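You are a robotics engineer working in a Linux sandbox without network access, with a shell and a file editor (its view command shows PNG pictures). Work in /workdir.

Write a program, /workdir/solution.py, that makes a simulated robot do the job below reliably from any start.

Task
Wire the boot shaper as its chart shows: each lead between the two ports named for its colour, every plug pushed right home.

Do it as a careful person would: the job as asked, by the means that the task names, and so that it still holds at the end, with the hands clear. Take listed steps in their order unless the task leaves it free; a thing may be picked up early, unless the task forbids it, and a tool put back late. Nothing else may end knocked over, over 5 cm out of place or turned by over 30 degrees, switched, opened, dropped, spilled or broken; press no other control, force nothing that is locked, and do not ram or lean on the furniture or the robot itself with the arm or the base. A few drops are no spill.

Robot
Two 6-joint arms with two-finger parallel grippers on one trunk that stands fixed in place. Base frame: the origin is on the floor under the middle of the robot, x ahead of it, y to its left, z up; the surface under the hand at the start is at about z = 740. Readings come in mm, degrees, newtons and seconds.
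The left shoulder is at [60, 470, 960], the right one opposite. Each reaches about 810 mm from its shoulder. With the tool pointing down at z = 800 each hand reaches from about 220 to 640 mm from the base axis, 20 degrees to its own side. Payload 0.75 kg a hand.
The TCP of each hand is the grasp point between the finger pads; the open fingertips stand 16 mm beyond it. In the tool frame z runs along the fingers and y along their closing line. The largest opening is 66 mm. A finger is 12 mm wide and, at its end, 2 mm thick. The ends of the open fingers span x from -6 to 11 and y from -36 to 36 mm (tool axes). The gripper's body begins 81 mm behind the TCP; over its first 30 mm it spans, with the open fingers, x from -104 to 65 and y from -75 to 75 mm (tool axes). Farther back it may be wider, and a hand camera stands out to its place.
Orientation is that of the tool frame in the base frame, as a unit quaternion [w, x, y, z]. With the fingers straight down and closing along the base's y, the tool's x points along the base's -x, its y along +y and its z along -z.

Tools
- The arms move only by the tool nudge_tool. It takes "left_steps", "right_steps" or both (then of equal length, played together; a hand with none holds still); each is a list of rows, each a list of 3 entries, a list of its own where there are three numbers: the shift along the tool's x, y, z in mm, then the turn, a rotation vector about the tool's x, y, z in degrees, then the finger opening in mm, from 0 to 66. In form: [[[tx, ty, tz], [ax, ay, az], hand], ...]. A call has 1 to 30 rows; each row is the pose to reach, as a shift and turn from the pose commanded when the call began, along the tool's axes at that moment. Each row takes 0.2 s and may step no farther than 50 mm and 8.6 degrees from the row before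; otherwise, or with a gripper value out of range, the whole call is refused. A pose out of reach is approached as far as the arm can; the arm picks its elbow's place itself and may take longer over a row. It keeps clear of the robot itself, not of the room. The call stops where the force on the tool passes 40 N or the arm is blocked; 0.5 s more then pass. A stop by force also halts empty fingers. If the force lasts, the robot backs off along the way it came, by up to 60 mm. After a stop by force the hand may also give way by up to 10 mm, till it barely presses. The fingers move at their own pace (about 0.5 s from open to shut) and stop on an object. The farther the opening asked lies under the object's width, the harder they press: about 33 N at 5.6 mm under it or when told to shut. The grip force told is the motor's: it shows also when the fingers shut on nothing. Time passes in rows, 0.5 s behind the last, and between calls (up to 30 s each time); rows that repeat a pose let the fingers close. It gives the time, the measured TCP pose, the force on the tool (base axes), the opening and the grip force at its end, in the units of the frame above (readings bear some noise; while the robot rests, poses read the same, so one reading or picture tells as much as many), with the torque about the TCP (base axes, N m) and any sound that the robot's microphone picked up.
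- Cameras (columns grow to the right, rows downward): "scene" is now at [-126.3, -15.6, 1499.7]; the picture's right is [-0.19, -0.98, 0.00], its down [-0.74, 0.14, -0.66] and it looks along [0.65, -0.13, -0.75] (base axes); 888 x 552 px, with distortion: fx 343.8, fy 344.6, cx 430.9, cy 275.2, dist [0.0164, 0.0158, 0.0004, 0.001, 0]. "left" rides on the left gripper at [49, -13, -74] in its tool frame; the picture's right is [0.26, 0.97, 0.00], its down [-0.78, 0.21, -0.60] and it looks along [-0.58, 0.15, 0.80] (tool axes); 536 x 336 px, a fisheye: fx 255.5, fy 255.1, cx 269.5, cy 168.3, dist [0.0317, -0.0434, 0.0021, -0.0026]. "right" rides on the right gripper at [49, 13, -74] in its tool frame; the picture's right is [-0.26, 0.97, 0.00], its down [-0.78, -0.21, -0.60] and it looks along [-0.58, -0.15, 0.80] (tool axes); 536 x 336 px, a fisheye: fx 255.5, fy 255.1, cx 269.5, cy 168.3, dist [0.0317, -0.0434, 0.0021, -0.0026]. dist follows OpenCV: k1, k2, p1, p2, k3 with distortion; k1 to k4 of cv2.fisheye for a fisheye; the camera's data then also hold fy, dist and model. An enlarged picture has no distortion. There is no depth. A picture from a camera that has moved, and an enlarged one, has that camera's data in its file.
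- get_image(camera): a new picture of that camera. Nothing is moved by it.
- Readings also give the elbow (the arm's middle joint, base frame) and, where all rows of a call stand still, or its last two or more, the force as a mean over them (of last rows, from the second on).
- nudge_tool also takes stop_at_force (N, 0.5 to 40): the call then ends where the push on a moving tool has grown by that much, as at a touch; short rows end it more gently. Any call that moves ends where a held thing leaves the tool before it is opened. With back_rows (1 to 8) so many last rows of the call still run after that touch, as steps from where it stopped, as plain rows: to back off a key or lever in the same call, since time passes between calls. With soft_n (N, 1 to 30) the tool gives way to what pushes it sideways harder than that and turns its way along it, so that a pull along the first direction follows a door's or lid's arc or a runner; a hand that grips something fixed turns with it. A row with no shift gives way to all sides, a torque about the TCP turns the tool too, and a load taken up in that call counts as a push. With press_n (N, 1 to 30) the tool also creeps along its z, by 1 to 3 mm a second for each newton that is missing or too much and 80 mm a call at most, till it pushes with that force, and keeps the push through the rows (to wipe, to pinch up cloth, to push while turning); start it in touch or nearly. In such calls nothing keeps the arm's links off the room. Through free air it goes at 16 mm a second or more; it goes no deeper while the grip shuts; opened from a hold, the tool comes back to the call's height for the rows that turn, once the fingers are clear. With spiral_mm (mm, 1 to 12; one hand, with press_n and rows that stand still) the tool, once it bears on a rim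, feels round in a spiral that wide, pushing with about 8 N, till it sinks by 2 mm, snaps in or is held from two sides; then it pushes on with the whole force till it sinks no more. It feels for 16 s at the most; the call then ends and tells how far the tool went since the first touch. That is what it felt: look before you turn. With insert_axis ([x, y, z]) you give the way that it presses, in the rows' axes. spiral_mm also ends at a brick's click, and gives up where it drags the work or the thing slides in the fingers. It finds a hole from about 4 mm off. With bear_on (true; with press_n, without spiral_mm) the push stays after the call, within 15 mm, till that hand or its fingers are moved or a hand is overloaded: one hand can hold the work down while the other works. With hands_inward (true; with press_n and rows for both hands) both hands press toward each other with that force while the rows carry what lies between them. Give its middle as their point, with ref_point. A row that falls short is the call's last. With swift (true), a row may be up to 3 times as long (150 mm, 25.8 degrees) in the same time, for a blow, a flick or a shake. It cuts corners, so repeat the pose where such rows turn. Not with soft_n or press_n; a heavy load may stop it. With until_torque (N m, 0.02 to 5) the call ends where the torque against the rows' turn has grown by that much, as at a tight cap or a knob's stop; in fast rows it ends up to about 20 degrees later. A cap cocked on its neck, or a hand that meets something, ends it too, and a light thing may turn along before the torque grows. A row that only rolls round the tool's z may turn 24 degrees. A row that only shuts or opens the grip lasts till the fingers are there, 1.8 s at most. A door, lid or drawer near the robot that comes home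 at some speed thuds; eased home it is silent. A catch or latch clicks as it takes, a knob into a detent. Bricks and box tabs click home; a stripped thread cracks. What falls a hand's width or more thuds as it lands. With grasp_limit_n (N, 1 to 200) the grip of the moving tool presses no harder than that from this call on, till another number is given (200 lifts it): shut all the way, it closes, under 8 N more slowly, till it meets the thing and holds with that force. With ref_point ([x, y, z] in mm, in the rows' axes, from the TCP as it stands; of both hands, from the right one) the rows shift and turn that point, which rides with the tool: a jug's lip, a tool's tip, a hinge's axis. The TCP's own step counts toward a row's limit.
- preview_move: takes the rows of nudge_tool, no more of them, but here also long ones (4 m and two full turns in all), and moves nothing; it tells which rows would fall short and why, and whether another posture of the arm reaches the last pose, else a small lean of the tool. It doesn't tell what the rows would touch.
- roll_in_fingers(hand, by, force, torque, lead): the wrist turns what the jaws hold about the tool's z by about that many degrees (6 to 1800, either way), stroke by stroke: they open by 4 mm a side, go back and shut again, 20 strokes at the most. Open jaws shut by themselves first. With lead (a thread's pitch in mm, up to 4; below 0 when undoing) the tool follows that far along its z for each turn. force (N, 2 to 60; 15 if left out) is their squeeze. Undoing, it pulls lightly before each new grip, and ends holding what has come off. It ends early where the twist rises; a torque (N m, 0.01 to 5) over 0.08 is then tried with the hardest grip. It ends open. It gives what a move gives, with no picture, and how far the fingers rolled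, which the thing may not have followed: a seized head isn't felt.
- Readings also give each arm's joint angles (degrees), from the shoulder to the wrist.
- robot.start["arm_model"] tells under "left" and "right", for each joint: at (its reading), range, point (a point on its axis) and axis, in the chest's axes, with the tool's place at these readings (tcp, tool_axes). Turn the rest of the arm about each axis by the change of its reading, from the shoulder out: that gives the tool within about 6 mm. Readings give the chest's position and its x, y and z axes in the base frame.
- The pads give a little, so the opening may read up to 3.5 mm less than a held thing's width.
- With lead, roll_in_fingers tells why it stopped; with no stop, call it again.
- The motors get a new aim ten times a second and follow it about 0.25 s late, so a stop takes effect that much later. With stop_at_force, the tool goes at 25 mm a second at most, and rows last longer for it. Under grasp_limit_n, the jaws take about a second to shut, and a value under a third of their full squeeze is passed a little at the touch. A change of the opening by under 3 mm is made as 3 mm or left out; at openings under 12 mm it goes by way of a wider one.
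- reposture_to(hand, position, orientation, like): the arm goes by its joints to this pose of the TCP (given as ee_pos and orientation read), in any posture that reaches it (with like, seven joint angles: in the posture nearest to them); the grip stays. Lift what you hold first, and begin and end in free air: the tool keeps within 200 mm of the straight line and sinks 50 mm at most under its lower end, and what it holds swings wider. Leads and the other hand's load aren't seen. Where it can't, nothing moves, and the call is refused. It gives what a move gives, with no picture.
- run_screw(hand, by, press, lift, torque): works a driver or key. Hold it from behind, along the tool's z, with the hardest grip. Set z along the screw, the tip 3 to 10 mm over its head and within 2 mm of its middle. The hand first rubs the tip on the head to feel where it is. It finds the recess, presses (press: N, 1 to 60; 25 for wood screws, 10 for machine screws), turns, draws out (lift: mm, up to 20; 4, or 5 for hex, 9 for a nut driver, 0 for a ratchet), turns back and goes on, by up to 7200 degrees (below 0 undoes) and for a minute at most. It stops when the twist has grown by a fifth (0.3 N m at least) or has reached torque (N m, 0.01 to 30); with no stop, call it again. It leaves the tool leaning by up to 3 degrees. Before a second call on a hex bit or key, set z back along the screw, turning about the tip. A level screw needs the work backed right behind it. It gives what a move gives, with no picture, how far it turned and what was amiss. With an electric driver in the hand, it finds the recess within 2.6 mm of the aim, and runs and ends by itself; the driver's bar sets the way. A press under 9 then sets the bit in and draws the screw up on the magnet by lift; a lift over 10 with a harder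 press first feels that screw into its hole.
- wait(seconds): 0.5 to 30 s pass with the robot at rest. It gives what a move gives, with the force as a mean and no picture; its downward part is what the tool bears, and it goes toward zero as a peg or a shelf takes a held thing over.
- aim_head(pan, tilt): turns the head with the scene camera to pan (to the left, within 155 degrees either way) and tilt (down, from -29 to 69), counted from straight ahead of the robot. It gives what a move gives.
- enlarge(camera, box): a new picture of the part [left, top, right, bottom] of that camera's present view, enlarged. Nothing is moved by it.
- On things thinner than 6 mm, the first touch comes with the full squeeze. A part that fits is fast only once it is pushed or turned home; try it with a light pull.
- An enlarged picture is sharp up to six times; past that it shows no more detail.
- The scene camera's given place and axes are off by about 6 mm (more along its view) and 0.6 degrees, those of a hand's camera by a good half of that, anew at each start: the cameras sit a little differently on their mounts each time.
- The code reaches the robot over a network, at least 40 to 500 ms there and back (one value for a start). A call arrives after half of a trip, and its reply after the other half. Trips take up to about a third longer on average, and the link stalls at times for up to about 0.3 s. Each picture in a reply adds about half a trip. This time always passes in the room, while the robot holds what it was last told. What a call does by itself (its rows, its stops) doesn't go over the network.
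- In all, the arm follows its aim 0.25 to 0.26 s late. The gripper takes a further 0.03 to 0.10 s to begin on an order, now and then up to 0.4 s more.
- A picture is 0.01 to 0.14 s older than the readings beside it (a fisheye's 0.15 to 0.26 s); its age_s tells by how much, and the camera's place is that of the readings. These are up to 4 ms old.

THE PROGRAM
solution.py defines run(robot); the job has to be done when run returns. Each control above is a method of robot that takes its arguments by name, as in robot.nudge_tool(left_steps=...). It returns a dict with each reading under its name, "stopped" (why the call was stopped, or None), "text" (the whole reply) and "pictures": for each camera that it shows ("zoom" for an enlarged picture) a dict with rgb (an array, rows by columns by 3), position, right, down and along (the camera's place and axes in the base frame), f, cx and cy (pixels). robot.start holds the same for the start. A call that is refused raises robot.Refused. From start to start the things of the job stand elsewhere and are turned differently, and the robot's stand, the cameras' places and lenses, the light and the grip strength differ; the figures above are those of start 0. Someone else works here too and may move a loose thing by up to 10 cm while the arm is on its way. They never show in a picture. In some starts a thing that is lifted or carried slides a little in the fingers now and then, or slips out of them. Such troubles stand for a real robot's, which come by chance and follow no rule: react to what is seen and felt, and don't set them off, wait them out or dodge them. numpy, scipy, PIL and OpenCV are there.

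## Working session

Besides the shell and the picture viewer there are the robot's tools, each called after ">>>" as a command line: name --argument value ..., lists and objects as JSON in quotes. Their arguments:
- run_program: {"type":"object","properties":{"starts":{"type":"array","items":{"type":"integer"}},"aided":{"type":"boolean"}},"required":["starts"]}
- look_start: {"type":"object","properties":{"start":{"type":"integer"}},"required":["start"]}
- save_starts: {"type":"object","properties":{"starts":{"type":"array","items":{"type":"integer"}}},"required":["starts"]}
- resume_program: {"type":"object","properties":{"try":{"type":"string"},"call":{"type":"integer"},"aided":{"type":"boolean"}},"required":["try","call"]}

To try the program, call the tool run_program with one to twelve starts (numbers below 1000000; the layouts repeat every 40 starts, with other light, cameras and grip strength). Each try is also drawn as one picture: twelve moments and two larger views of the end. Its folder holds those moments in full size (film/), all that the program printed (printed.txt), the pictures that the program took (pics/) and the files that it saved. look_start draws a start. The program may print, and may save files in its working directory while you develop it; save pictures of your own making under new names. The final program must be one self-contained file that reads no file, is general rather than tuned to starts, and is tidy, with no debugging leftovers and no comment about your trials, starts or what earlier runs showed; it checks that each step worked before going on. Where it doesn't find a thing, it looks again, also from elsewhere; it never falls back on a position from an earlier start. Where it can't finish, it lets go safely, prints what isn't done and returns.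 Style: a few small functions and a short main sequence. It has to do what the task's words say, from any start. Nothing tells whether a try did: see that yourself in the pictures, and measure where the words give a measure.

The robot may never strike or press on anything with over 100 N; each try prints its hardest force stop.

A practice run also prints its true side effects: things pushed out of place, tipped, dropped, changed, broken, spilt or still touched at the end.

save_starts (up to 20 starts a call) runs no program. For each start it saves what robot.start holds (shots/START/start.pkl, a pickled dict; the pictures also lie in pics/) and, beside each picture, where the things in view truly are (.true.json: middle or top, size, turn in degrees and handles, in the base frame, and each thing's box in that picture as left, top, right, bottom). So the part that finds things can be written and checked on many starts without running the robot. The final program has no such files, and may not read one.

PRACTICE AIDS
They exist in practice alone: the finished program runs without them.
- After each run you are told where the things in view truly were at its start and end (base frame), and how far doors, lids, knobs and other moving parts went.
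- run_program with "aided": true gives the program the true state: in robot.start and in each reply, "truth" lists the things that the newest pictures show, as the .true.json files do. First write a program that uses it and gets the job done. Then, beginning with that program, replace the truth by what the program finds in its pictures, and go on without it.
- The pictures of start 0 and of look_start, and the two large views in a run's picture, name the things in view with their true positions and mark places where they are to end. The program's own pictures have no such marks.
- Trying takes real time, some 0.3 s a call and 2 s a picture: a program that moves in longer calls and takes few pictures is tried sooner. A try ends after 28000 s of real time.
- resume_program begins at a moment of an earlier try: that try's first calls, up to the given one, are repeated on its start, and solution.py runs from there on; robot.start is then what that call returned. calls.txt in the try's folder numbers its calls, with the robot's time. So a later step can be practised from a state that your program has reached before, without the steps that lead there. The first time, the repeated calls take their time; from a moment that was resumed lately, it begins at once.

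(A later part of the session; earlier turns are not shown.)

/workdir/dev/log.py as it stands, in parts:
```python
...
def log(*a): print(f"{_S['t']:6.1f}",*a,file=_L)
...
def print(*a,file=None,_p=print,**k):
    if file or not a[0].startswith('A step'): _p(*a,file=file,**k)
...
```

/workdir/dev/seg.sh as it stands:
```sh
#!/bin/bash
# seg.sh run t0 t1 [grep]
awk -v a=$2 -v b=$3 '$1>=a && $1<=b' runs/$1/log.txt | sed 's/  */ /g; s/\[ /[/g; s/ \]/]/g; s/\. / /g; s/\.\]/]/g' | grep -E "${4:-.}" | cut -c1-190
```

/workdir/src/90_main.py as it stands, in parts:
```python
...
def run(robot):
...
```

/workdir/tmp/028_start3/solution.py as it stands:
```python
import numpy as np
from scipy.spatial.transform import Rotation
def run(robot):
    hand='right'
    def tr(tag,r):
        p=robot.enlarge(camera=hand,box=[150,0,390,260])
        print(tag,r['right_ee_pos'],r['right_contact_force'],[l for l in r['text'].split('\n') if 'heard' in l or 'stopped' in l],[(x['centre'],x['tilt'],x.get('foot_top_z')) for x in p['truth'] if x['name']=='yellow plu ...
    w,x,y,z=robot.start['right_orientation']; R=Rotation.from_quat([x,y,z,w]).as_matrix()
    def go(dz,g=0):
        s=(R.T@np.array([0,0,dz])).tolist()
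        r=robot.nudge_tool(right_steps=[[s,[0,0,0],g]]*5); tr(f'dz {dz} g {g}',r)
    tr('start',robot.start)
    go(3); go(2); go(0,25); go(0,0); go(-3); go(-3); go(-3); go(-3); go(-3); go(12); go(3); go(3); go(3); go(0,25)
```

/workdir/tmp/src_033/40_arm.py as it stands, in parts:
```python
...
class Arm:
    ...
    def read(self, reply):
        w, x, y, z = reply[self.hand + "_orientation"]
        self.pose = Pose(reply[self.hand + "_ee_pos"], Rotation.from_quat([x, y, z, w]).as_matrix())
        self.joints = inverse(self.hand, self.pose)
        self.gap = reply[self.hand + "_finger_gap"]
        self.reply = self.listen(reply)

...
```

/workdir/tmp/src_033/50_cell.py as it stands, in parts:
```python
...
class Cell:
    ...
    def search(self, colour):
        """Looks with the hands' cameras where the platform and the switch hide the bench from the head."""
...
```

>>> run_program --starts '[66,73]' --aided true

```text
start 66: the program ran to its end; ended at 440 s after 214 calls; force stops 1, the hardest at 40 N; side effects: none; picture: runs/034_start66/film.png
truly, at the start (base frame, mm): red lead middle [468.0, 316.0, 743.0]; red plug middle [376.0, 441.0, 747.0], turned -53.0 degrees; red plug middle [469.0, 159.0, 747.0], turned -116.0 degrees; green lead middle [378.0, -275.0, 744.0]; green plug middle [328.0, -137.0, 746.0], turned 4.0 degrees; green plug middle [335.0, -416.0, 746.0], turned 155.0 degrees; black lead middle [498.0, 352.0, 744.0]; black plug middle [480.0, 499.0, 746.0], turned -74.0 degrees; black plug middle [416.0, 228.0, 746.0], turned 171.0 degrees; yellow lead middle [450.0, -182.0, 743.0]; yellow plug middle [472.0, -34.0, 746.0], turned -27.0 degrees; yellow plug middle [344.0, -288.0, 746.0], turned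 -3.0 degrees; blue lead middle [498.0, -272.0, 744.0]; blue plug middle [421.0, -138.0, 747.0], turned -26.0 degrees; blue plug middle [485.0, -427.0, 747.0], turned -113.0 degrees
truly, at the end (base frame, mm): red lead middle [473.0, 144.0, 781.0]; red plug middle [444.0, 188.0, 747.0], turned 75.0 degrees; red plug middle [582.0, 112.0, 789.0], turned 176.0 degrees; green lead middle [570.0, -30.0, 810.0]; green plug middle [582.0, 56.0, 797.0], turned -14.0 degrees; green plug middle [463.0, -115.0, 749.0], turned -117.0 degrees; black lead middle [378.0, 324.0, 743.0]; black plug middle [333.0, 475.0, 746.0], turned 118.0 degrees; black plug middle [340.0, 172.0, 746.0], turned 84.0 degrees; yellow lead middle [447.0, -179.0, 743.0]; yellow plug middle [472.0, -33.0, 746.0], turned -50.0 degrees; yellow plug middle [344.0, -287.0, 746.0], turned 148.0 degrees; blue lead middle [497.0, -268.0, 744.0]; blue plug middle [415.0, -134.0, 747.0], turned -50.0 degrees; blue plug middle [485.0, -427.0, 747.0], turned 21.0 degrees; pressure stud middle [317.0, 681.0, 758.0], turned -90.0 degrees
truly, parts that move: spares box lid flap turns from 90 (shut) to 0 (open) degrees: 0 at the start, 0 to 0 on the way, 0 at the end
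Not done: the red lead is not home in LEFT FORM HEAT.
Not done: the blue lead is not home in RIGHT FORM HEAT.
Not done: the blue lead is not home in HEAT R.
Not done: the yellow lead is not home in RIGHT FORM PROBE.
Not done: the yellow lead is not home in PROBE R.
Not done: the green lead is not home in LEFT FORM PROBE.
Not done: the black lead is not home in START SWITCH OUT.
Not done: the black lead is not home in START.

start 73: the program ran to its end; ended at 420 s after 225 calls; force stops 1, the hardest at 40 N; side effects: none; picture: runs/034_start73/film.png
truly, at the start (base frame, mm): red lead middle [454.0, 300.0, 743.0]; red plug middle [364.0, 428.0, 747.0], turned -54.0 degrees; red plug middle [447.0, 144.0, 747.0], turned -106.0 degrees; green lead middle [471.0, -205.0, 745.0]; green plug middle [480.0, -58.0, 746.0], turned -45.0 degrees; green plug middle [371.0, -310.0, 746.0], turned 162.0 degrees; black lead middle [388.0, 398.0, 744.0]; black plug middle [348.0, 541.0, 746.0], turned -71.0 degrees; black plug middle [327.0, 262.0, 746.0], turned 171.0 degrees; yellow lead middle [335.0, -237.0, 743.0]; yellow plug middle [296.0, -95.0, 746.0], turned -14.0 degrees; yellow plug middle [280.0, -374.0, 746.0], turned -178.0 degrees; blue lead middle [472.0, -197.0, 744.0]; blue plug middle [392.0, -66.0, 747.0], turned -121.0 degrees; blue plug middle [446.0, -349.0, 747.0], turned -8.0 degrees
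truly, at the end (base frame, mm): red lead middle [533.0, 204.0, 786.0]; red plug middle [418.0, 123.0, 747.0], turned -39.0 degrees; red plug middle [582.0, 162.0, 789.0], turned 174.0 degrees; green lead middle [536.0, 51.0, 780.0]; green plug middle [582.0, 106.0, 797.0], turned -5.0 degrees; green plug middle [479.0, -83.0, 751.0], turned -20.0 degrees; black lead middle [440.0, 155.0, 745.0]; black plug middle [321.0, 230.0, 746.0], turned 147.0 degrees; black plug middle [388.0, 92.0, 746.0], turned 100.0 degrees; yellow lead middle [335.0, -237.0, 743.0]; yellow plug middle [296.0, -95.0, 746.0], turned -14.0 degrees; yellow plug middle [280.0, -374.0, 746.0], turned -178.0 degrees; blue lead middle [461.0, 34.0, 745.0]; blue plug middle [350.0, -24.0, 747.0], turned -73.0 degrees; blue plug middle [501.0, -70.0, 747.0], turned -99.0 degrees; spares box lid flap middle [472.0, -627.0, 741.0], turned to 0.0 degrees (shut 90.0, open 0.0)
truly, parts that move: spares box lid flap turns from 90 (shut) to 0 (open) degrees: 0 at the start, 0 to 0 on the way, 0 at the end
Not done: the red lead is not home in LEFT FORM HEAT.
Not done: the blue lead is not home in RIGHT FORM HEAT.
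Not done: the blue lead is not home in HEAT R.
Not done: the yellow lead is not home in RIGHT FORM PROBE.
Not done: the yellow lead is not home in PROBE R.
Not done: the green lead is not home in LEFT FORM PROBE.
Not done: the black lead is not home in START SWITCH OUT.
Not done: the black lead is not home in START.
```

```bash
cd /workdir; python dev/sum.py -v runs/034* | cut -c1-200; grep -h WAY runs/034*/log.txt; cat > dev/scenes.py <<'E'
import sys,glob,cv2,numpy as np
# scenes.py OUT ncols run[:from:to] ...
ims=[]
for a in sys.argv[3:]:
    r,*s=a.split(':'); fs=sorted(glob.glob(f'/workdir/runs/{r}/v*_scene.jpg'))
    for f in fs[int(s[0]):int(s[1])] if s else fs:
        im=cv2.imread(f); h,w=im.shape[:2]; im=im[int(h*.14):int(h*.68),int(w*.1):int(w*.9)].copy(); cv2.putText(im,r[-2:]+' '+f.split('/')[-1][:9],(3,18),0,.7,(255,0,255),2); ims.append(cv2.resize(im,(520,218),interpolation=cv2.INTER_AREA))
n=int(sys.argv[2]); ims+=[np.zeros_like(ims[0])]*(-len(ims)%n)
cv2.imwrite(sys.argv[1],np.vstack([np.hstack(ims[i:i+n]) for i in range(0,len(ims),n)]))
E
python dev/scenes.py tmp/a.png 3 034_start66:1:7 034_start73:1:7
```

```text
== runs/034_start66 2/10 R R D11 R P11 R! R* | 439.6 END real 919
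   13 v003 bla L (489,483 y78) t72/0 c0 -> (323,523 y108)
   60 v006 bla L (407,242 y-60) t90/0 c0 -> (337,177 y-87)
   112 v009 red L (463,170 y-72) t55/0 c0 -> HEAT L OK e1 p1
   175 v019 gre L (324,-132 y90) t55/180 c26 -> (450,111 y77)
   239 v022 gre L (456,103 y72) t90/0 c0 -> (452,200 y34 p10) PROBE L OK e1 p1
   323 v032 red L (499,314 y102) t90/180 c0 -> (428,78 y-168) [thud]
   383 v035 gre L (460,-111 y-108) t55/0r45 c89 -> (494,228 y67) [40N]
== runs/034_start73 2/10 R R R* D19 R P11 R | 419.6 END real 939
   13 v003 bla L (323,274 y-96) t55/0 c0 -> (315,199 y-95)
   55 v006 bla L (363,511 y72) t55/0 c0 -> (322,542 y90)
   100 v009 bla L (330,231 y-78) t90/0 c0 -> (366,188 y-83) [40N]
   147 v012 red L (446,157 y-72) t55/0 c0 -> HEAT L OK e1 p9
   241 v032 gre R (479,-60 y66) t55/0 c13 -> (475,70 y74)
   291 v035 gre L (476,67 y66) t90/0 c0 -> (454,222 y26 p10) PROBE L OK e1 p1
   371 v045 red L (415,367 y114) t90/0 c0 -> (431,133 y-168)
  13.3    covered {} red WAY black
  60.5    covered {} red WAY black
 323.2    covered {'LEFT FORM PROBE': 'red', 'PROBE R': 'green'} green WAY red
  12.7    covered {} red WAY black
  55.2    covered {} red WAY black
  99.8    covered {} red WAY black
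 371.1    covered {'LEFT FORM PROBE': 'red'} green WAY red
```

View /workdir/tmp/a.png

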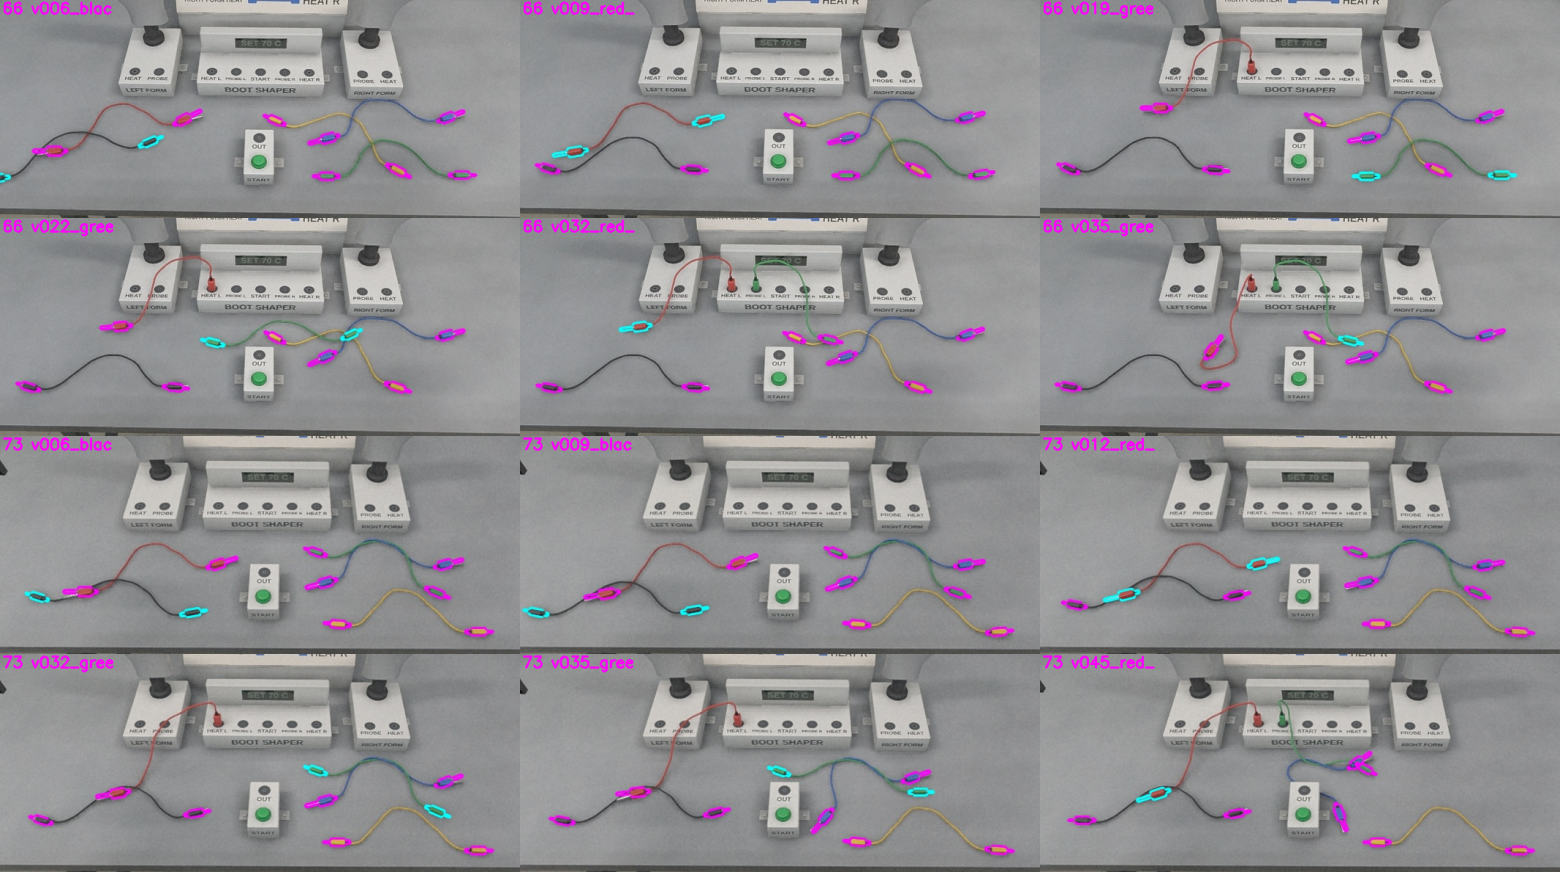

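```bash
cd /workdir && dev/seg.sh 034_start66 323 384 | grep -v conf | cut -c1-170; python - <<'E'
import glob,re,collections
# relocations by grasp kind: how often the plug was lost or ended far from the aim
c=collections.Counter(); bad=collections.Counter()
for d in sorted(glob.glob('/workdir/runs/03[0234]_*')):
    L=open(d+'/log.txt').read().split('\n')
    for i,l in enumerate(L):
        m=re.search(r'PLAN (\w+) +\((\d+),(-?\d+),\d+ y(-?\d+).*?\) (t\S+) c\d+ -> \((\d+),(-?\d+),\d+ y(-?\d+) p-?\d+\) *$',l)
        if not m: continue
        col=next(x for x in L[i::-1] if 'SURVEY' in x).split()[3]
        seg=[]
        for x in L[i+1:]:
            if 'SURVEY' in x: break
            seg.append(x)
        s=' '.join(seg); dy=(int(m[8])-int(m[4])+180)%360-180
        print(d[14:],col,m[5],'turn',dy,'thud'*('thud' in s),'left'*('left the tool' in s),'TR'*('TROUBLE' in s)) if 'thud' in s or 'left the tool' in s else 0
        c[m[5]]+=1
print(c)
E
```

```text
 323.2 covered {'LEFT FORM PROBE': 'red', 'PROBE R': 'green'} green WAY red
 323.2 SURVEY v032 red (499,314,748 y102 p0) | true [493, 324, 750]t77 [582, 112, 789]t1
 323.2 PLAN left (499,314,748 y102 p0) t90/180 c0 -> (428,78,748 y-168 p-0) 
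 333.7 sight v033 (496,310,752 y96 p-14) d [-3.1 -3.1 4.7] [100 68 96]
 336.8 sight v034 (495,311,753 y97 p-17) d [-0.7 0.4 0.8] [100 70 99]
 346.3 down [494.5 310.3 756] err [-0.7 -0.6 -8] F [-12.1, 4.2, 4.9] dt 6.7 g 29.2
 347.8 grip 0 200 -> 14.0 25.8 [495.2 310.6 756]
 364.2 grip 0 4 -> 14.4 5.9 [424.6 75.4 774.9]
 370.0 down [424.9 74.9 756.1] err [0.7 -0.4 -2.4] F [-6.6, 10.8, 8.8] dt 5.8 g 14.4
 371.5 grip 28 200 -> 26.9 0.1 [425.3 75.8 756.3]
 380.8 ! heard: thud
 383.2 covered {'PROBE R': 'green'} green 
 383.2 SURVEY v035 green (460,-111,746 y-108 p0) | true [582, 56, 797]t0 [462, -111, 750]t70
 383.2 PLAN left (460,-111,746 y-108 p0) t55/0r45 c89 -> (494,228,746 y67 p0) 
030_start20 green t72/180 turn -64 thud  
034_start66 red t90/180 turn 90 thud  
Counter({'t90/0': 9, 't55/180': 8, 't72/180': 7, 't72/0': 6, 't55/0': 5, 't90/180': 2, 't90/0r-24': 2, 't72/180r23': 2, 't90/180r-24': 1, 't90/180r23': 1, 't72/0r45': 1, 't55/180r23': 1, 't55/180r-24': 1, 't55/0r45': 1})
```

```bash
cd /workdir && ls && wc -l src/* && cat build.sh
```

```text
build.sh
dev
mk.sh
mont.py
pics
runs
shots
solution.py
src
start0
stats.py
tmp
  113 src/10_geometry.py
  169 src/20_fit.py
  178 src/30_seeing.py
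  188 src/40_arm.py
  222 src/50_cell.py
  273 src/60_plan.py
  316 src/70_act.py
  113 src/90_main.py
 1572 total
#!/bin/bash
# ./build.sh        -> clean solution.py ;  ./build.sh log [extra files] -> with dev logging
cd /workdir
if [ "$1" = log ]; then shift; cat src/*.py dev/log.py "$@" > solution.py; else cat src/*.py > solution.py; fi
python -c "import ast;ast.parse(open('solution.py').read())" && wc -l solution.py
```

```bash
cd /workdir && cat src/10_geometry.py src/20_fit.py src/30_seeing.py
```

```text
"""Wires the boot shaper: five leads, ten plugs, each pushed home in the port that the chart names.

Lengths are in mm. The rig's frame has its origin on the bench under the controller's START port.
A plug's frame has its origin in the middle of its body, x along the pin and z out of its upper face.
"""
from collections import namedtuple
from functools import cache, cached_property
from itertools import pairwise, product

import cv2
import numpy as np
from scipy import ndimage
from scipy.spatial.transform import Rotation

BENCH = 740.0
DECK = 43.0
UP = np.array([0.0, 0.0, 1.0])
HANDS = ("left", "right")

PORTS = {"LEFT FORM HEAT": (-3, 293), "LEFT FORM PROBE": (-3, 237), "HEAT L": (0, 113), "PROBE L": (0, 56.5),
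         "START": (0, 0), "PROBE R": (0, -56.5), "HEAT R": (0, -113), "RIGHT FORM PROBE": (-3, -237),
         "RIGHT FORM HEAT": (-3, -293), "START SWITCH OUT": (-190, 0)}
CHART = {"red": ("LEFT FORM HEAT", "HEAT L"), "blue": ("RIGHT FORM HEAT", "HEAT R"),
         "yellow": ("RIGHT FORM PROBE", "PROBE R"), "green": ("LEFT FORM PROBE", "PROBE L"),
         "black": ("START SWITCH OUT", "START")}
SPANNED = {"red": "LEFT FORM PROBE", "green": "HEAT L", "blue": "RIGHT FORM PROBE", "yellow": "HEAT R"}
WIDTH = {"red": 15.0, "blue": 15.0, "green": 12.0, "yellow": 12.0, "black": 12.0}
PIN = {"red": 30.0, "blue": 30.0, "green": 14.0, "yellow": 14.0, "black": 14.0}
HALF_BODY = 14.0
DISC_RADIUS = 12.5

# The rig's solid parts as (x from, x to, y from, y to, height): controller, its display, the chart, the switch and
# its button; then on either side a form's base, its boot, the end of the bench where other things are kept, and
# the tabs by which the boxes are screwed down.
SOLIDS = [(-37, 85, -145, 145, 41), (60, 90, -145, 145, 90), (165, 300, -215, 215, 330), (-280, -169, -30, 30, 41),
          (-266, -224, -21, 21, 68)]
SOLIDS += [(x0, x1, *sorted((side * y0, side * y1)), top) for side in (-1, 1)
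           for x0, x1, y0, y1, top in ((-41, 149, 204, 325, 41), (62, 155, 205, 420, 245), (-400, 300, 600, 900, 130),
                                       (10, 37, 145, 172, 6), (42, 67, 186, 355, 6), (-243, -218, 30, 54, 6))]
BUTTON = (-245, 0, 62)
PLATFORM_EDGE, PLATFORM_TOP = 190.0, 845.0


# ---------------------------------------------------------------- geometry

def unit(v):
    return np.asarray(v, float) / np.linalg.norm(v)


def turn(vector):
    """Rotation matrix of a rotation vector in degrees."""
    return Rotation.from_rotvec(np.asarray(vector, float), degrees=True).as_matrix()


def about(axis, degrees):
    """Rotation matrix of a turn about x, y or z."""
    c, s, R = np.cos(np.radians(degrees)), np.sin(np.radians(degrees)), np.eye(3)
    i, j = (axis + 1) % 3, (axis + 2) % 3
    R[i, i], R[i, j], R[j, i], R[j, j] = c, -s, s, c
    return R


def turn_vector(R):
    return Rotation.from_matrix(R).as_rotvec(degrees=True)


def angle(a, b):
    return np.degrees(np.arccos(np.clip(unit(a) @ unit(b), -1, 1)))


def distance(a, b):
    """On the level."""
    return np.hypot(*(a - b)[:2])


def heading(degrees):
    return np.array([np.cos(np.radians(degrees)), np.sin(np.radians(degrees)), 0.0])


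def axes(x, z):
    """The frame with this x axis whose z axis comes nearest to z."""
    x = unit(x)
    y = unit(np.cross(z, x))
    return np.column_stack([x, y, np.cross(x, y)])


class Pose:
    def __init__(self, p=(0, 0, 0), R=np.eye(3)):
        self.p, self.R = np.array(p, float), np.array(R, float)

    def __call__(self, points):
        return self.p + np.asarray(points, float) @ self.R.T

    def __matmul__(self, other):
        return Pose(self(other.p), self.R @ other.R)

    @property
    def inv(self):
        return Pose(-self.p @ self.R, self.R.T)

    def shifted(self, by):
        return Pose(self.p + by, self.R)


def level(pose):
    """The pose of a plug laid flat."""
    return Pose(pose.p, axes(pose.R[:, 0] * [1, 1, 0], UP))


def clearance(points, boxes):
    """How far each point stays outside all boxes, which are given as pairs of corners."""
    points = np.asarray(points)[..., None, :]
    return np.maximum(boxes[:, 0] - points, points - boxes[:, 1]).max(-1).min(-1)


# ---------------------------------------------------------------- pictures and outline fitting

class View:
    """A picture with its camera. Most of what it shows is grey, which tells its colour cast."""

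    def __init__(self, picture, shift=0.0):
        u, _, v = np.linalg.svd(np.column_stack([picture["right"], picture["down"], picture["along"]]))
        self.pose = Pose(picture["position"], u @ v).shifted(shift)
        self.rgb = np.asarray(picture["rgb"], np.float32)
        self.rgb = self.rgb / np.median((self.rgb + 1) / (self.rgb + 1).mean(2, keepdims=True), (0, 1))
        self.f = np.array([picture["f"], picture.get("fy", picture["f"])])
        self.centre = np.array([picture["cx"], picture["cy"]])
        self.dist = np.asarray(picture.get("dist", np.zeros(5)), float)
        self.fisheye = picture.get("model") == "fisheye"

    def project(self, points):
        c = self.pose.inv(points)
        k = self.dist
        if self.fisheye:
            r = np.hypot(c[..., 0], c[..., 1]) + 1e-9
            a = np.minimum(np.arctan2(r, c[..., 2]), 1.5)
            xy = c[..., :2] * (a * np.polyval(np.r_[k[3::-1], 1], a * a) / r)[..., None]
        else:
            xy = c[..., :2] / np.maximum(c[..., 2:], 1e-3)
            x, y = xy[..., 0], xy[..., 1]
            r2 = x * x + y * y
            tangential = np.stack([2 * k[2] * x * y + k[3] * (r2 + 2 * x * x),
                                   2 * k[3] * x * y + k[2] * (r2 + 2 * y * y)], -1)
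            xy = xy * np.polyval([k[4], k[1], k[0], 1], r2)[..., None] + tangential
        return xy * self.f + self.centre

    def shows(self, uv, margin=1):
        size = np.array(self.rgb.shape[1::-1])
        return np.all((uv >= margin) & (uv <= size - 1 - margin), -1)

    def sample(self, uv):
        u, v = np.moveaxis(np.clip(uv, -10, 5000).astype(np.float32), -1, 0)
        return cv2.remap(self.rgb, u, v, cv2.INTER_CUBIC, borderMode=cv2.BORDER_REPLICATE).clip(0, 255)


def tint(rgb, colour):
    """How much of this colour the pixels have, in grey levels."""
    r, g, b = np.moveaxis(rgb, -1, 0)
    return {"red": r - np.maximum(g, b) - np.maximum(g - b, 0), "green": g - np.maximum(r, b),
            "blue": b - np.maximum(r, g), "yellow": np.minimum(r, g) - b, "black": -(r + g + b) / 3}[colour]


def lathe(*profile):
    a = np.linspace(0, 2 * np.pi, 32, endpoint=False)
    return np.array([(x, r * np.cos(t), r * np.sin(t)) for x, r in profile for t in a])


def plug_shape(colour):
    """Convex parts of a plug, each with the colour that tells it from its ground (None for metal)."""
    corner, half, tip = 2.5, WIDTH[colour] / 2, HALF_BODY + PIN[colour]
    ball = np.array([unit(v) for v in product((0, 0.3, 0.6, 1), repeat=3) if max(v) == 1]) * corner
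    body = np.vstack([(ball + np.array([HALF_BODY, half, half]) - corner) * s for s in product((-1, 1), repeat=3)])
    radius, blunt = (3.15, 1.7) if PIN[colour] > 20 else (1.7, 0.7)
    return [(body, colour), (lathe((HALF_BODY, radius), (tip - 2, radius), (tip, blunt)), None),
            (lathe((-HALF_BODY, 4.0), (-HALF_BODY - 10, 2.6)), "black")]


def finger_shape(gap, length=30.0):
    """The last stretch of both fingers in the tool's frame."""
    wedge = [(3.2 + s * (5.1 + flare * d), gap / 2 + y + swell * d, 16 - d) for s in (-1, 1) for d in (0, length)
             for y, flare, swell in ((0.0, 0.31, 0.07), (3.3, 0.18, 0.5))]
    return [(np.array(wedge) * [1, s, 1], "black") for s in (-1, 1)]


DISC = [(lathe((0, DISC_RADIUS), (0, DISC_RADIUS))[:32] @ turn([0, 90, 0]).T, "black")]


def hull(view, points):
    uv = view.project(points).astype(np.float32)
    order = cv2.convexHull(uv, clockwise=False, returnPoints=False).ravel()
    return order, uv[order]


def outside(polygon, uv, margin):
    return cv2.pointPolygonTest(polygon, (float(uv[0]), float(uv[1])), True) < -margin


def part_mean(values, parts, k):
    return values[parts == k].sum() / max((parts == k).sum(), 1)


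def outline(view, shape, pose, hiding=()):
    """Points on the shape's visible outline (shape's frame), their normals in the picture and their parts."""
    hulls = [hull(view, pose(part)) for part, _ in shape]
    covers = [uv for _, uv in hulls] + [hull(view, part)[1] for part in hiding]
    rows = []
    for k, (order, uv) in enumerate(hulls):
        corners = shape[k][0][np.r_[order, order[0]]]
        sides = np.roll(uv, -1, 0) - uv
        length = np.linalg.norm(sides, axis=1) + 1e-9
        ends = np.r_[0, np.cumsum(length)]
        for s in np.linspace(0, ends[-1], 110, endpoint=False):
            i = np.searchsorted(ends, s, side="right") - 1
            t = (s - ends[i]) / length[i]
            if all(outside(cover, uv[i] + t * sides[i], 1.5) for j, cover in enumerate(covers) if j != k):
                point = corners[i] + t * (corners[i + 1] - corners[i])
                rows.append(np.r_[point, sides[i, ::-1] * [1, -1] / length[i], k])
    rows = np.array(rows).reshape(-1, 6)
    rows = rows[view.shows(view.project(pose(rows[:, :3])), 3)]
    return rows[:, :3], rows[:, 3:5], rows[:, 5].astype(int)


def edge_profiles(view, uv, normals, colours, offsets):
    """Edge strength, 0 to 1, along each normal. Where there is no colour to go by, soft edges are taken for shadows."""
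    along = normals[:, ::-1] * [1, -1]
    line = uv[:, None] + offsets[:, None] * normals[:, None]
    rgb = sum(view.sample(line + s * along[:, None]) for s in (-1.5, 0, 1.5)) / 3
    slope = np.zeros(line.shape[:2])
    for colour in set(colours):
        rows = np.array([c == colour for c in colours])
        fall = -ndimage.gaussian_filter1d(tint(rgb[rows], colour or "black"), 1.6, axis=1, order=1)
        edge = np.maximum(fall, -{None: 1, "black": 0.6}.get(colour, 0) * fall)
        slope[rows] = 0.55 * (edge - ndimage.grey_opening(edge, (1, 11))) if colour in (None, "black") else edge
    slope /= ndimage.gaussian_filter1d(rgb.max(2), 4, axis=1) + 25
    return slope / (ndimage.maximum_filter1d(slope, 9, axis=1) + 0.008)


def moved(pose, step):
    return pose @ Pose(step[:3], turn(step[3:]))


def fit(view, shape, guess, spread, hiding=(), keep=None):
    """Moves the shape, within about spread (shifts and turns in its frame), onto the picture's edges.

    Returns its pose and, for each part, the share of its outline that lies on an edge.
    """
    spread = np.asarray(spread, float)
    state, shares = np.zeros(6), np.zeros(len(shape))
    random = np.random.default_rng(0)
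    for starts, reach, blurs in ((150, 70, (8, 5, 3, 2, 1.2)), (20, 16, (3, 2, 1.2)), (1, 8, (1.2, 0.8))):
        pose = moved(guess, state * spread)
        points, normals, parts = outline(view, shape, pose, hiding)
        if keep is not None:
            kept = keep(points)
            points, normals, parts = points[kept], normals[kept], parts[kept]
        if len(points) < 12:
            return guess, np.zeros(len(shape))
        uv = view.project(pose(points))
        nudged = (view.project(moved(guess, (state + 0.01 * e) * spread)(points)) for e in np.eye(6))
        J = np.column_stack([((other - uv) * normals).sum(1) * 100 for other in nudged])
        offsets = np.arange(-reach, reach + 0.1, 0.5)
        edges = edge_profiles(view, uv, normals, [shape[k][1] for k in parts], offsets)
        index = np.arange(len(points))
        steps = random.normal(size=(starts, 6)) * random.random((starts, 1)) * (1.3 if reach > 20 else 0.2)
        steps[0] = 0

        def cell(steps):
            return np.clip(np.round((steps @ J.T + reach) * 2).astype(int), 0, len(offsets) - 1)

        for blur in blurs:
            mass = ndimage.gaussian_filter1d(edges ** 3, 2 * blur, axis=1, mode="constant") + 1e-6
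            aim = ndimage.gaussian_filter1d(edges ** 3 * offsets, 2 * blur, axis=1, mode="constant") / mass
            for _ in range(5):
                at = cell(steps)
                weight = mass[index, at] / blur
                normal = np.einsum("sk,ki,kj->sij", weight, J, J, optimize=True) + np.eye(6)
                steps = np.linalg.solve(normal, ((weight * aim[index, at]) @ J - state)[..., None])[..., 0]
        found = ndimage.maximum_filter1d(edges, 3, axis=1)[index, cell(steps)]
        best = np.argmax((found ** 2).sum(1) - 1.5 * ((state + steps) ** 2).sum(1))
        state = state + steps[best]
        shares = np.array([part_mean(found[best] > 0.5, parts, k) for k in range(len(shape))])
    return moved(guess, state * spread), shares


# ---------------------------------------------------------------- finding the rig, the plugs and the cables

WEIGHTS = np.array([2, 1, 1])


def match_rig(view, guess, spread, ports, samples=20000):
    """Searches round guess for the rig's pose that lays these ports on dark discs.

    Returns the pose and each disc's contrast. The search turns the rig about the first port.
    """
    grey = np.log(ndimage.gaussian_filter(view.rgb.mean(2), 0.7) + 8)
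    middles = np.array([(*PORTS[name], DECK) for name in ports])
    probes = np.array([radius * heading(a) for radius in (8, 17) for a in range(0, 360, 60)])
    points = (middles[:, None] - middles[0] + probes).reshape(-1, 3)
    pivot, random = guess @ Pose(middles[0]), np.random.default_rng(0)
    states = random.normal(size=(samples, 6))
    for stir in (0.15, 0.08, 0.04, 0.02, 0.0):
        steps = states * spread
        uv = view.project(pivot(steps[:, None, :3] + points @ turn(steps[:, 3:]).transpose(0, 2, 1)))
        seen = ndimage.map_coordinates(grey, [uv[..., 1], uv[..., 0]], order=1, mode="nearest")
        inner, outer = np.moveaxis(np.sort(seen.reshape(len(states), -1, 2, 6)), 2, 0)
        contrast = (outer[..., 1:4].mean(-1) - inner[..., 3:].mean(-1)) * (outer[..., 1] > inner[..., 4])
        contrast *= view.shows(uv).reshape(len(states), -1, 12).all(-1)
        best = np.argsort(0.02 * (states ** 2).sum(1) - np.tanh(2 * contrast).sum(1))[:100]
        found = moved(pivot, steps[best[0]]) @ Pose(-middles[0]), contrast[best[0]]
        states = np.vstack([states[best], np.repeat(states[best], 30, 0) + stir * random.normal(size=(3000, 6))])
    return found


def strength(rgb, colour):
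    """How plainly each pixel has this colour, whatever the light."""
    top = rgb.max(-1) + 20
    return -0.6 * np.log(top) - np.ptp(rgb, axis=-1) / top if colour == "black" else tint(rgb, colour) / top


def colour_count(view, points, colour):
    """How many of these points the picture shows in this colour."""
    return (strength(view.sample(view.project(points).reshape(1, -1, 2)), colour) > 0.15).sum()


def rings(*radii):
    """Points round the middle of a port, at the height of a cable that lies there."""
    return np.array([radius * heading(a) + 2 * UP for radius in radii for a in range(0, 360, 10)])


def plane(low, high, z):
    """A level grid of points, a millimetre apart, with x down its rows."""
    x, y = np.meshgrid(np.arange(low[0], high[0]), np.arange(low[1], high[1]), indexing="ij")
    return np.dstack([x, y, np.full(x.shape, z)])


def top_view(view, grid):
    return ndimage.gaussian_filter(view.sample(view.project(grid)), (1, 1, 0))


def spot_plugs(view, colour, grid):
    """Scores and poses of what looks like a plug of this colour lying in the grid's plane, the likeliest first."""
    rgb = top_view(view, grid)
    paint, dark = strength(rgb, colour), strength(rgb, "black")
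    paint = np.maximum(paint - np.median(paint), 0)
    if colour == "black":
        paint = np.clip(3 * paint - 0.25, 0, 0.7)
    core = cv2.erode(paint, cv2.getStructuringElement(cv2.MORPH_ELLIPSE, (8, 8)))
    core = ndimage.gaussian_filter(core - ndimage.grey_opening(core, 27), 2.5)
    peaks = np.argwhere((core == ndimage.maximum_filter(core, 15)) & (core > 0.06))
    shifts = np.array(list(product(range(-6, 7, 2), repeat=2)))
    turns = np.array([turn(UP * a)[:2, :2].T for a in range(0, 360, 6)])
    flank, spots = WIDTH[colour] / 2 + 7, []

    def probe(image, xs, ys):
        at = (peak + shifts)[:, None, None] + np.array(list(product(xs, ys)), float) @ turns
        return ndimage.map_coordinates(image, np.moveaxis(at, -1, 0), order=1, mode="nearest")

    for peak in peaks:
        body = probe(paint, (-10, -4, 4, 10), (-3.5, 0, 3.5))
        sides = [np.median(probe(paint, (-12, 0, 12), (s * flank,)), -1) for s in (-1, 1)]
        ground = (sides[0] + sides[1] + probe(paint, (21,), (-5, 5)).mean(-1)) / 3
        relief = probe(dark, (-18, -21), (0,)).mean(-1) - probe(dark, (18, 21), (-2, 2)).mean(-1)
        cable = probe(paint, (-29,), (-4, -2, 0, 2, 4)).max(-1) - probe(paint, (31,), (-4, -2, 0, 2, 4)).max(-1)
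        score = ((body.mean(-1) + body.min(-1)) / 2 - ground) * (1 + np.clip(relief, -0.3, 0.3) + cable)
        i, j = np.unravel_index(score.argmax(), score.shape)
        spots.append((score[i, j], Pose(grid[0, 0] + (*(peak + shifts[i]), 0), turn(UP * 6 * j))))
    spots = sorted((spot for spot in spots if spot[0] > 0.15), key=lambda spot: -spot[0])
    return [(score, pose) for k, (score, pose) in enumerate(spots)
            if all(distance(pose.p, other.p) > (30 if score < 0.6 * better else 16) for better, other in spots[:k])]


def seek(view, shape, guesses, hiding, radius):
    """Slides the shape's outline at each guess over the picture; returns the poses that match, the best first."""
    rgb = cv2.pyrDown(view.rgb)
    clear = np.ones(rgb.shape[:2], np.float32)
    for part in hiding:
        cv2.fillConvexPoly(clear, (hull(view, part)[1] / 2).astype(np.int32), 0)
    fields = []
    for _, colour in shape:
        paint = strength(rgb, colour or "black")
        paint = paint - ndimage.gaussian_filter(paint, 3)
        fall = -ndimage.gaussian_filter(paint, 1, (0, 1)) - 1j * ndimage.gaussian_filter(paint, 1, (1, 0))
        fall *= cv2.erode(clear, np.ones((5, 5))) / (np.abs(fall) + 0.02)
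        fields.append(np.pad(fall if colour else fall ** 2, radius))
    found = []
    for guess in guesses:
        points, normals, parts = outline(view, shape, guess)
        score = np.zeros((2 * radius + 1, 2 * radius + 1))
        for (u, v), normal, k in zip((view.project(guess(points)) / 2).astype(int), normals @ (1, -1j), parts):
            window = fields[k][v:v + 2 * radius + 1, u:u + 2 * radius + 1]
            score += (window * normal).real if shape[k][1] else 0.7 * (window * normal ** 2).real
        shift = 2 * (np.array(np.unravel_index(score.argmax(), score.shape))[::-1] - radius)
        depth = view.pose.inv(guess.p)[2]
        found.append((score.max(), guess.shifted(view.pose.R[:, :2] @ (shift * depth / view.f))))
    return [pose for _, pose in sorted(found, key=lambda match: -match[0])]


def likeness(view, colour, pose, hiding=()):
    """How well the body and the strain relief stand out, and how plainly the cable leaves at the back."""
    points, normals, parts = outline(view, plug_shape(colour), pose, hiding)
    step = 1.2 * view.f[0] / np.linalg.norm(pose.p - view.pose.p)
    if (parts == 0).sum() < 20:
        return np.zeros(3)
    rgb = view.sample(view.project(pose(points))[:, None] + step * np.array([[-1], [1]]) * normals[:, None])
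    body, relief = (part_mean(np.tanh(np.maximum(-np.diff(strength(rgb, name)), 0) / 0.12), parts, k)
                    for k, name in ((0, colour), (2, "black")))
    probes = np.array([(19, 0, 1), (21, 0, 1), (23, 0, 1), *((32, y, 0) for y in range(-4, 5, 2))])
    ends = view.sample(view.project(pose([probes * (-1, 1, 1), probes])))
    back, front = strength(ends[:, :3], "black").mean(1) + strength(ends[:, 3:], colour).max(1)
    return np.array([body, relief, np.tanh((back - front) / 0.5)])


def sight(view, colour, guesses, hiding=(), spread=None):
    """The pose and likeness of the plug that the picture shows round about one of the guesses.

    With a spread it is looked for farther afield, and its pose is fitted.
    """
    shape = plug_shape(colour)
    starts = seek(view, shape, guesses, hiding, 45 if spread else 22)
    fits = [fit(view, shape, start, spread, hiding) for start in starts[:4]] if spread else product(starts, [0])
    rated = [(pose, likeness(view, colour, pose, hiding), shares) for pose, shares in fits]
    return max(rated, key=lambda found: (found[1] + found[2]) @ WEIGHTS)[:2]


def swung(pose):
    """The pose of a plug on the bench, turned a little either way."""
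    return [Pose(pose.p, about(2, yaw) @ pose.R) for yaw in range(-18, 19, 6)]


def cable_maps(rgb, bare, least_black):
    """For each colour, a top view with the stretches of its cable numbered. Black counts on the bare bench only."""
    paints = np.array([strength(rgb, colour) for colour in CHART])
    paints = np.maximum(paints - np.median(paints, (1, 2), keepdims=True), 0)
    maps = {}
    for colour, paint in zip(CHART, paints):
        ridge = paint - ndimage.grey_opening(paint, 11)
        cable = (ridge > 0.11) & (paint == paints.max(0)) & (paint > 0.55 * ndimage.maximum_filter(paints.max(0), 7))
        cable &= bare if colour == "black" else paint > 0.66 * ndimage.maximum_filter(paint * cable, 15)
        stretches = ndimage.label(cable, np.ones((3, 3)))[0]
        sizes = np.bincount(stretches.ravel())[stretches]
        maps[colour] = np.where(sizes > (least_black if colour == "black" else 60), stretches, 0)
    return maps


def lies_over(upper, lower):
    """Whether one cable runs through a break in the other."""
    broken = ndimage.maximum_filter(lower, 19) > ndimage.minimum_filter(np.where(lower, lower, lower.max()), 19)
    return (broken & (upper > 0)).sum() > 20


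def cable_poses(points):
    """Poses along the fairly straight parts of a cable, which is given as points."""
    poses = []
    for point in points[::7]:
        near = points[np.linalg.norm(points - point, axis=1) < 12]
        if len(near) > 40 and all(np.linalg.norm(point - pose.p) > 10 for pose in poses):
            variances, ways = np.linalg.eigh(np.cov(near.T))
            if variances[2] > 9 * variances[1]:
                poses.append(Pose(near.mean(0), axes(ways[:, 2], UP)))
    return poses
```

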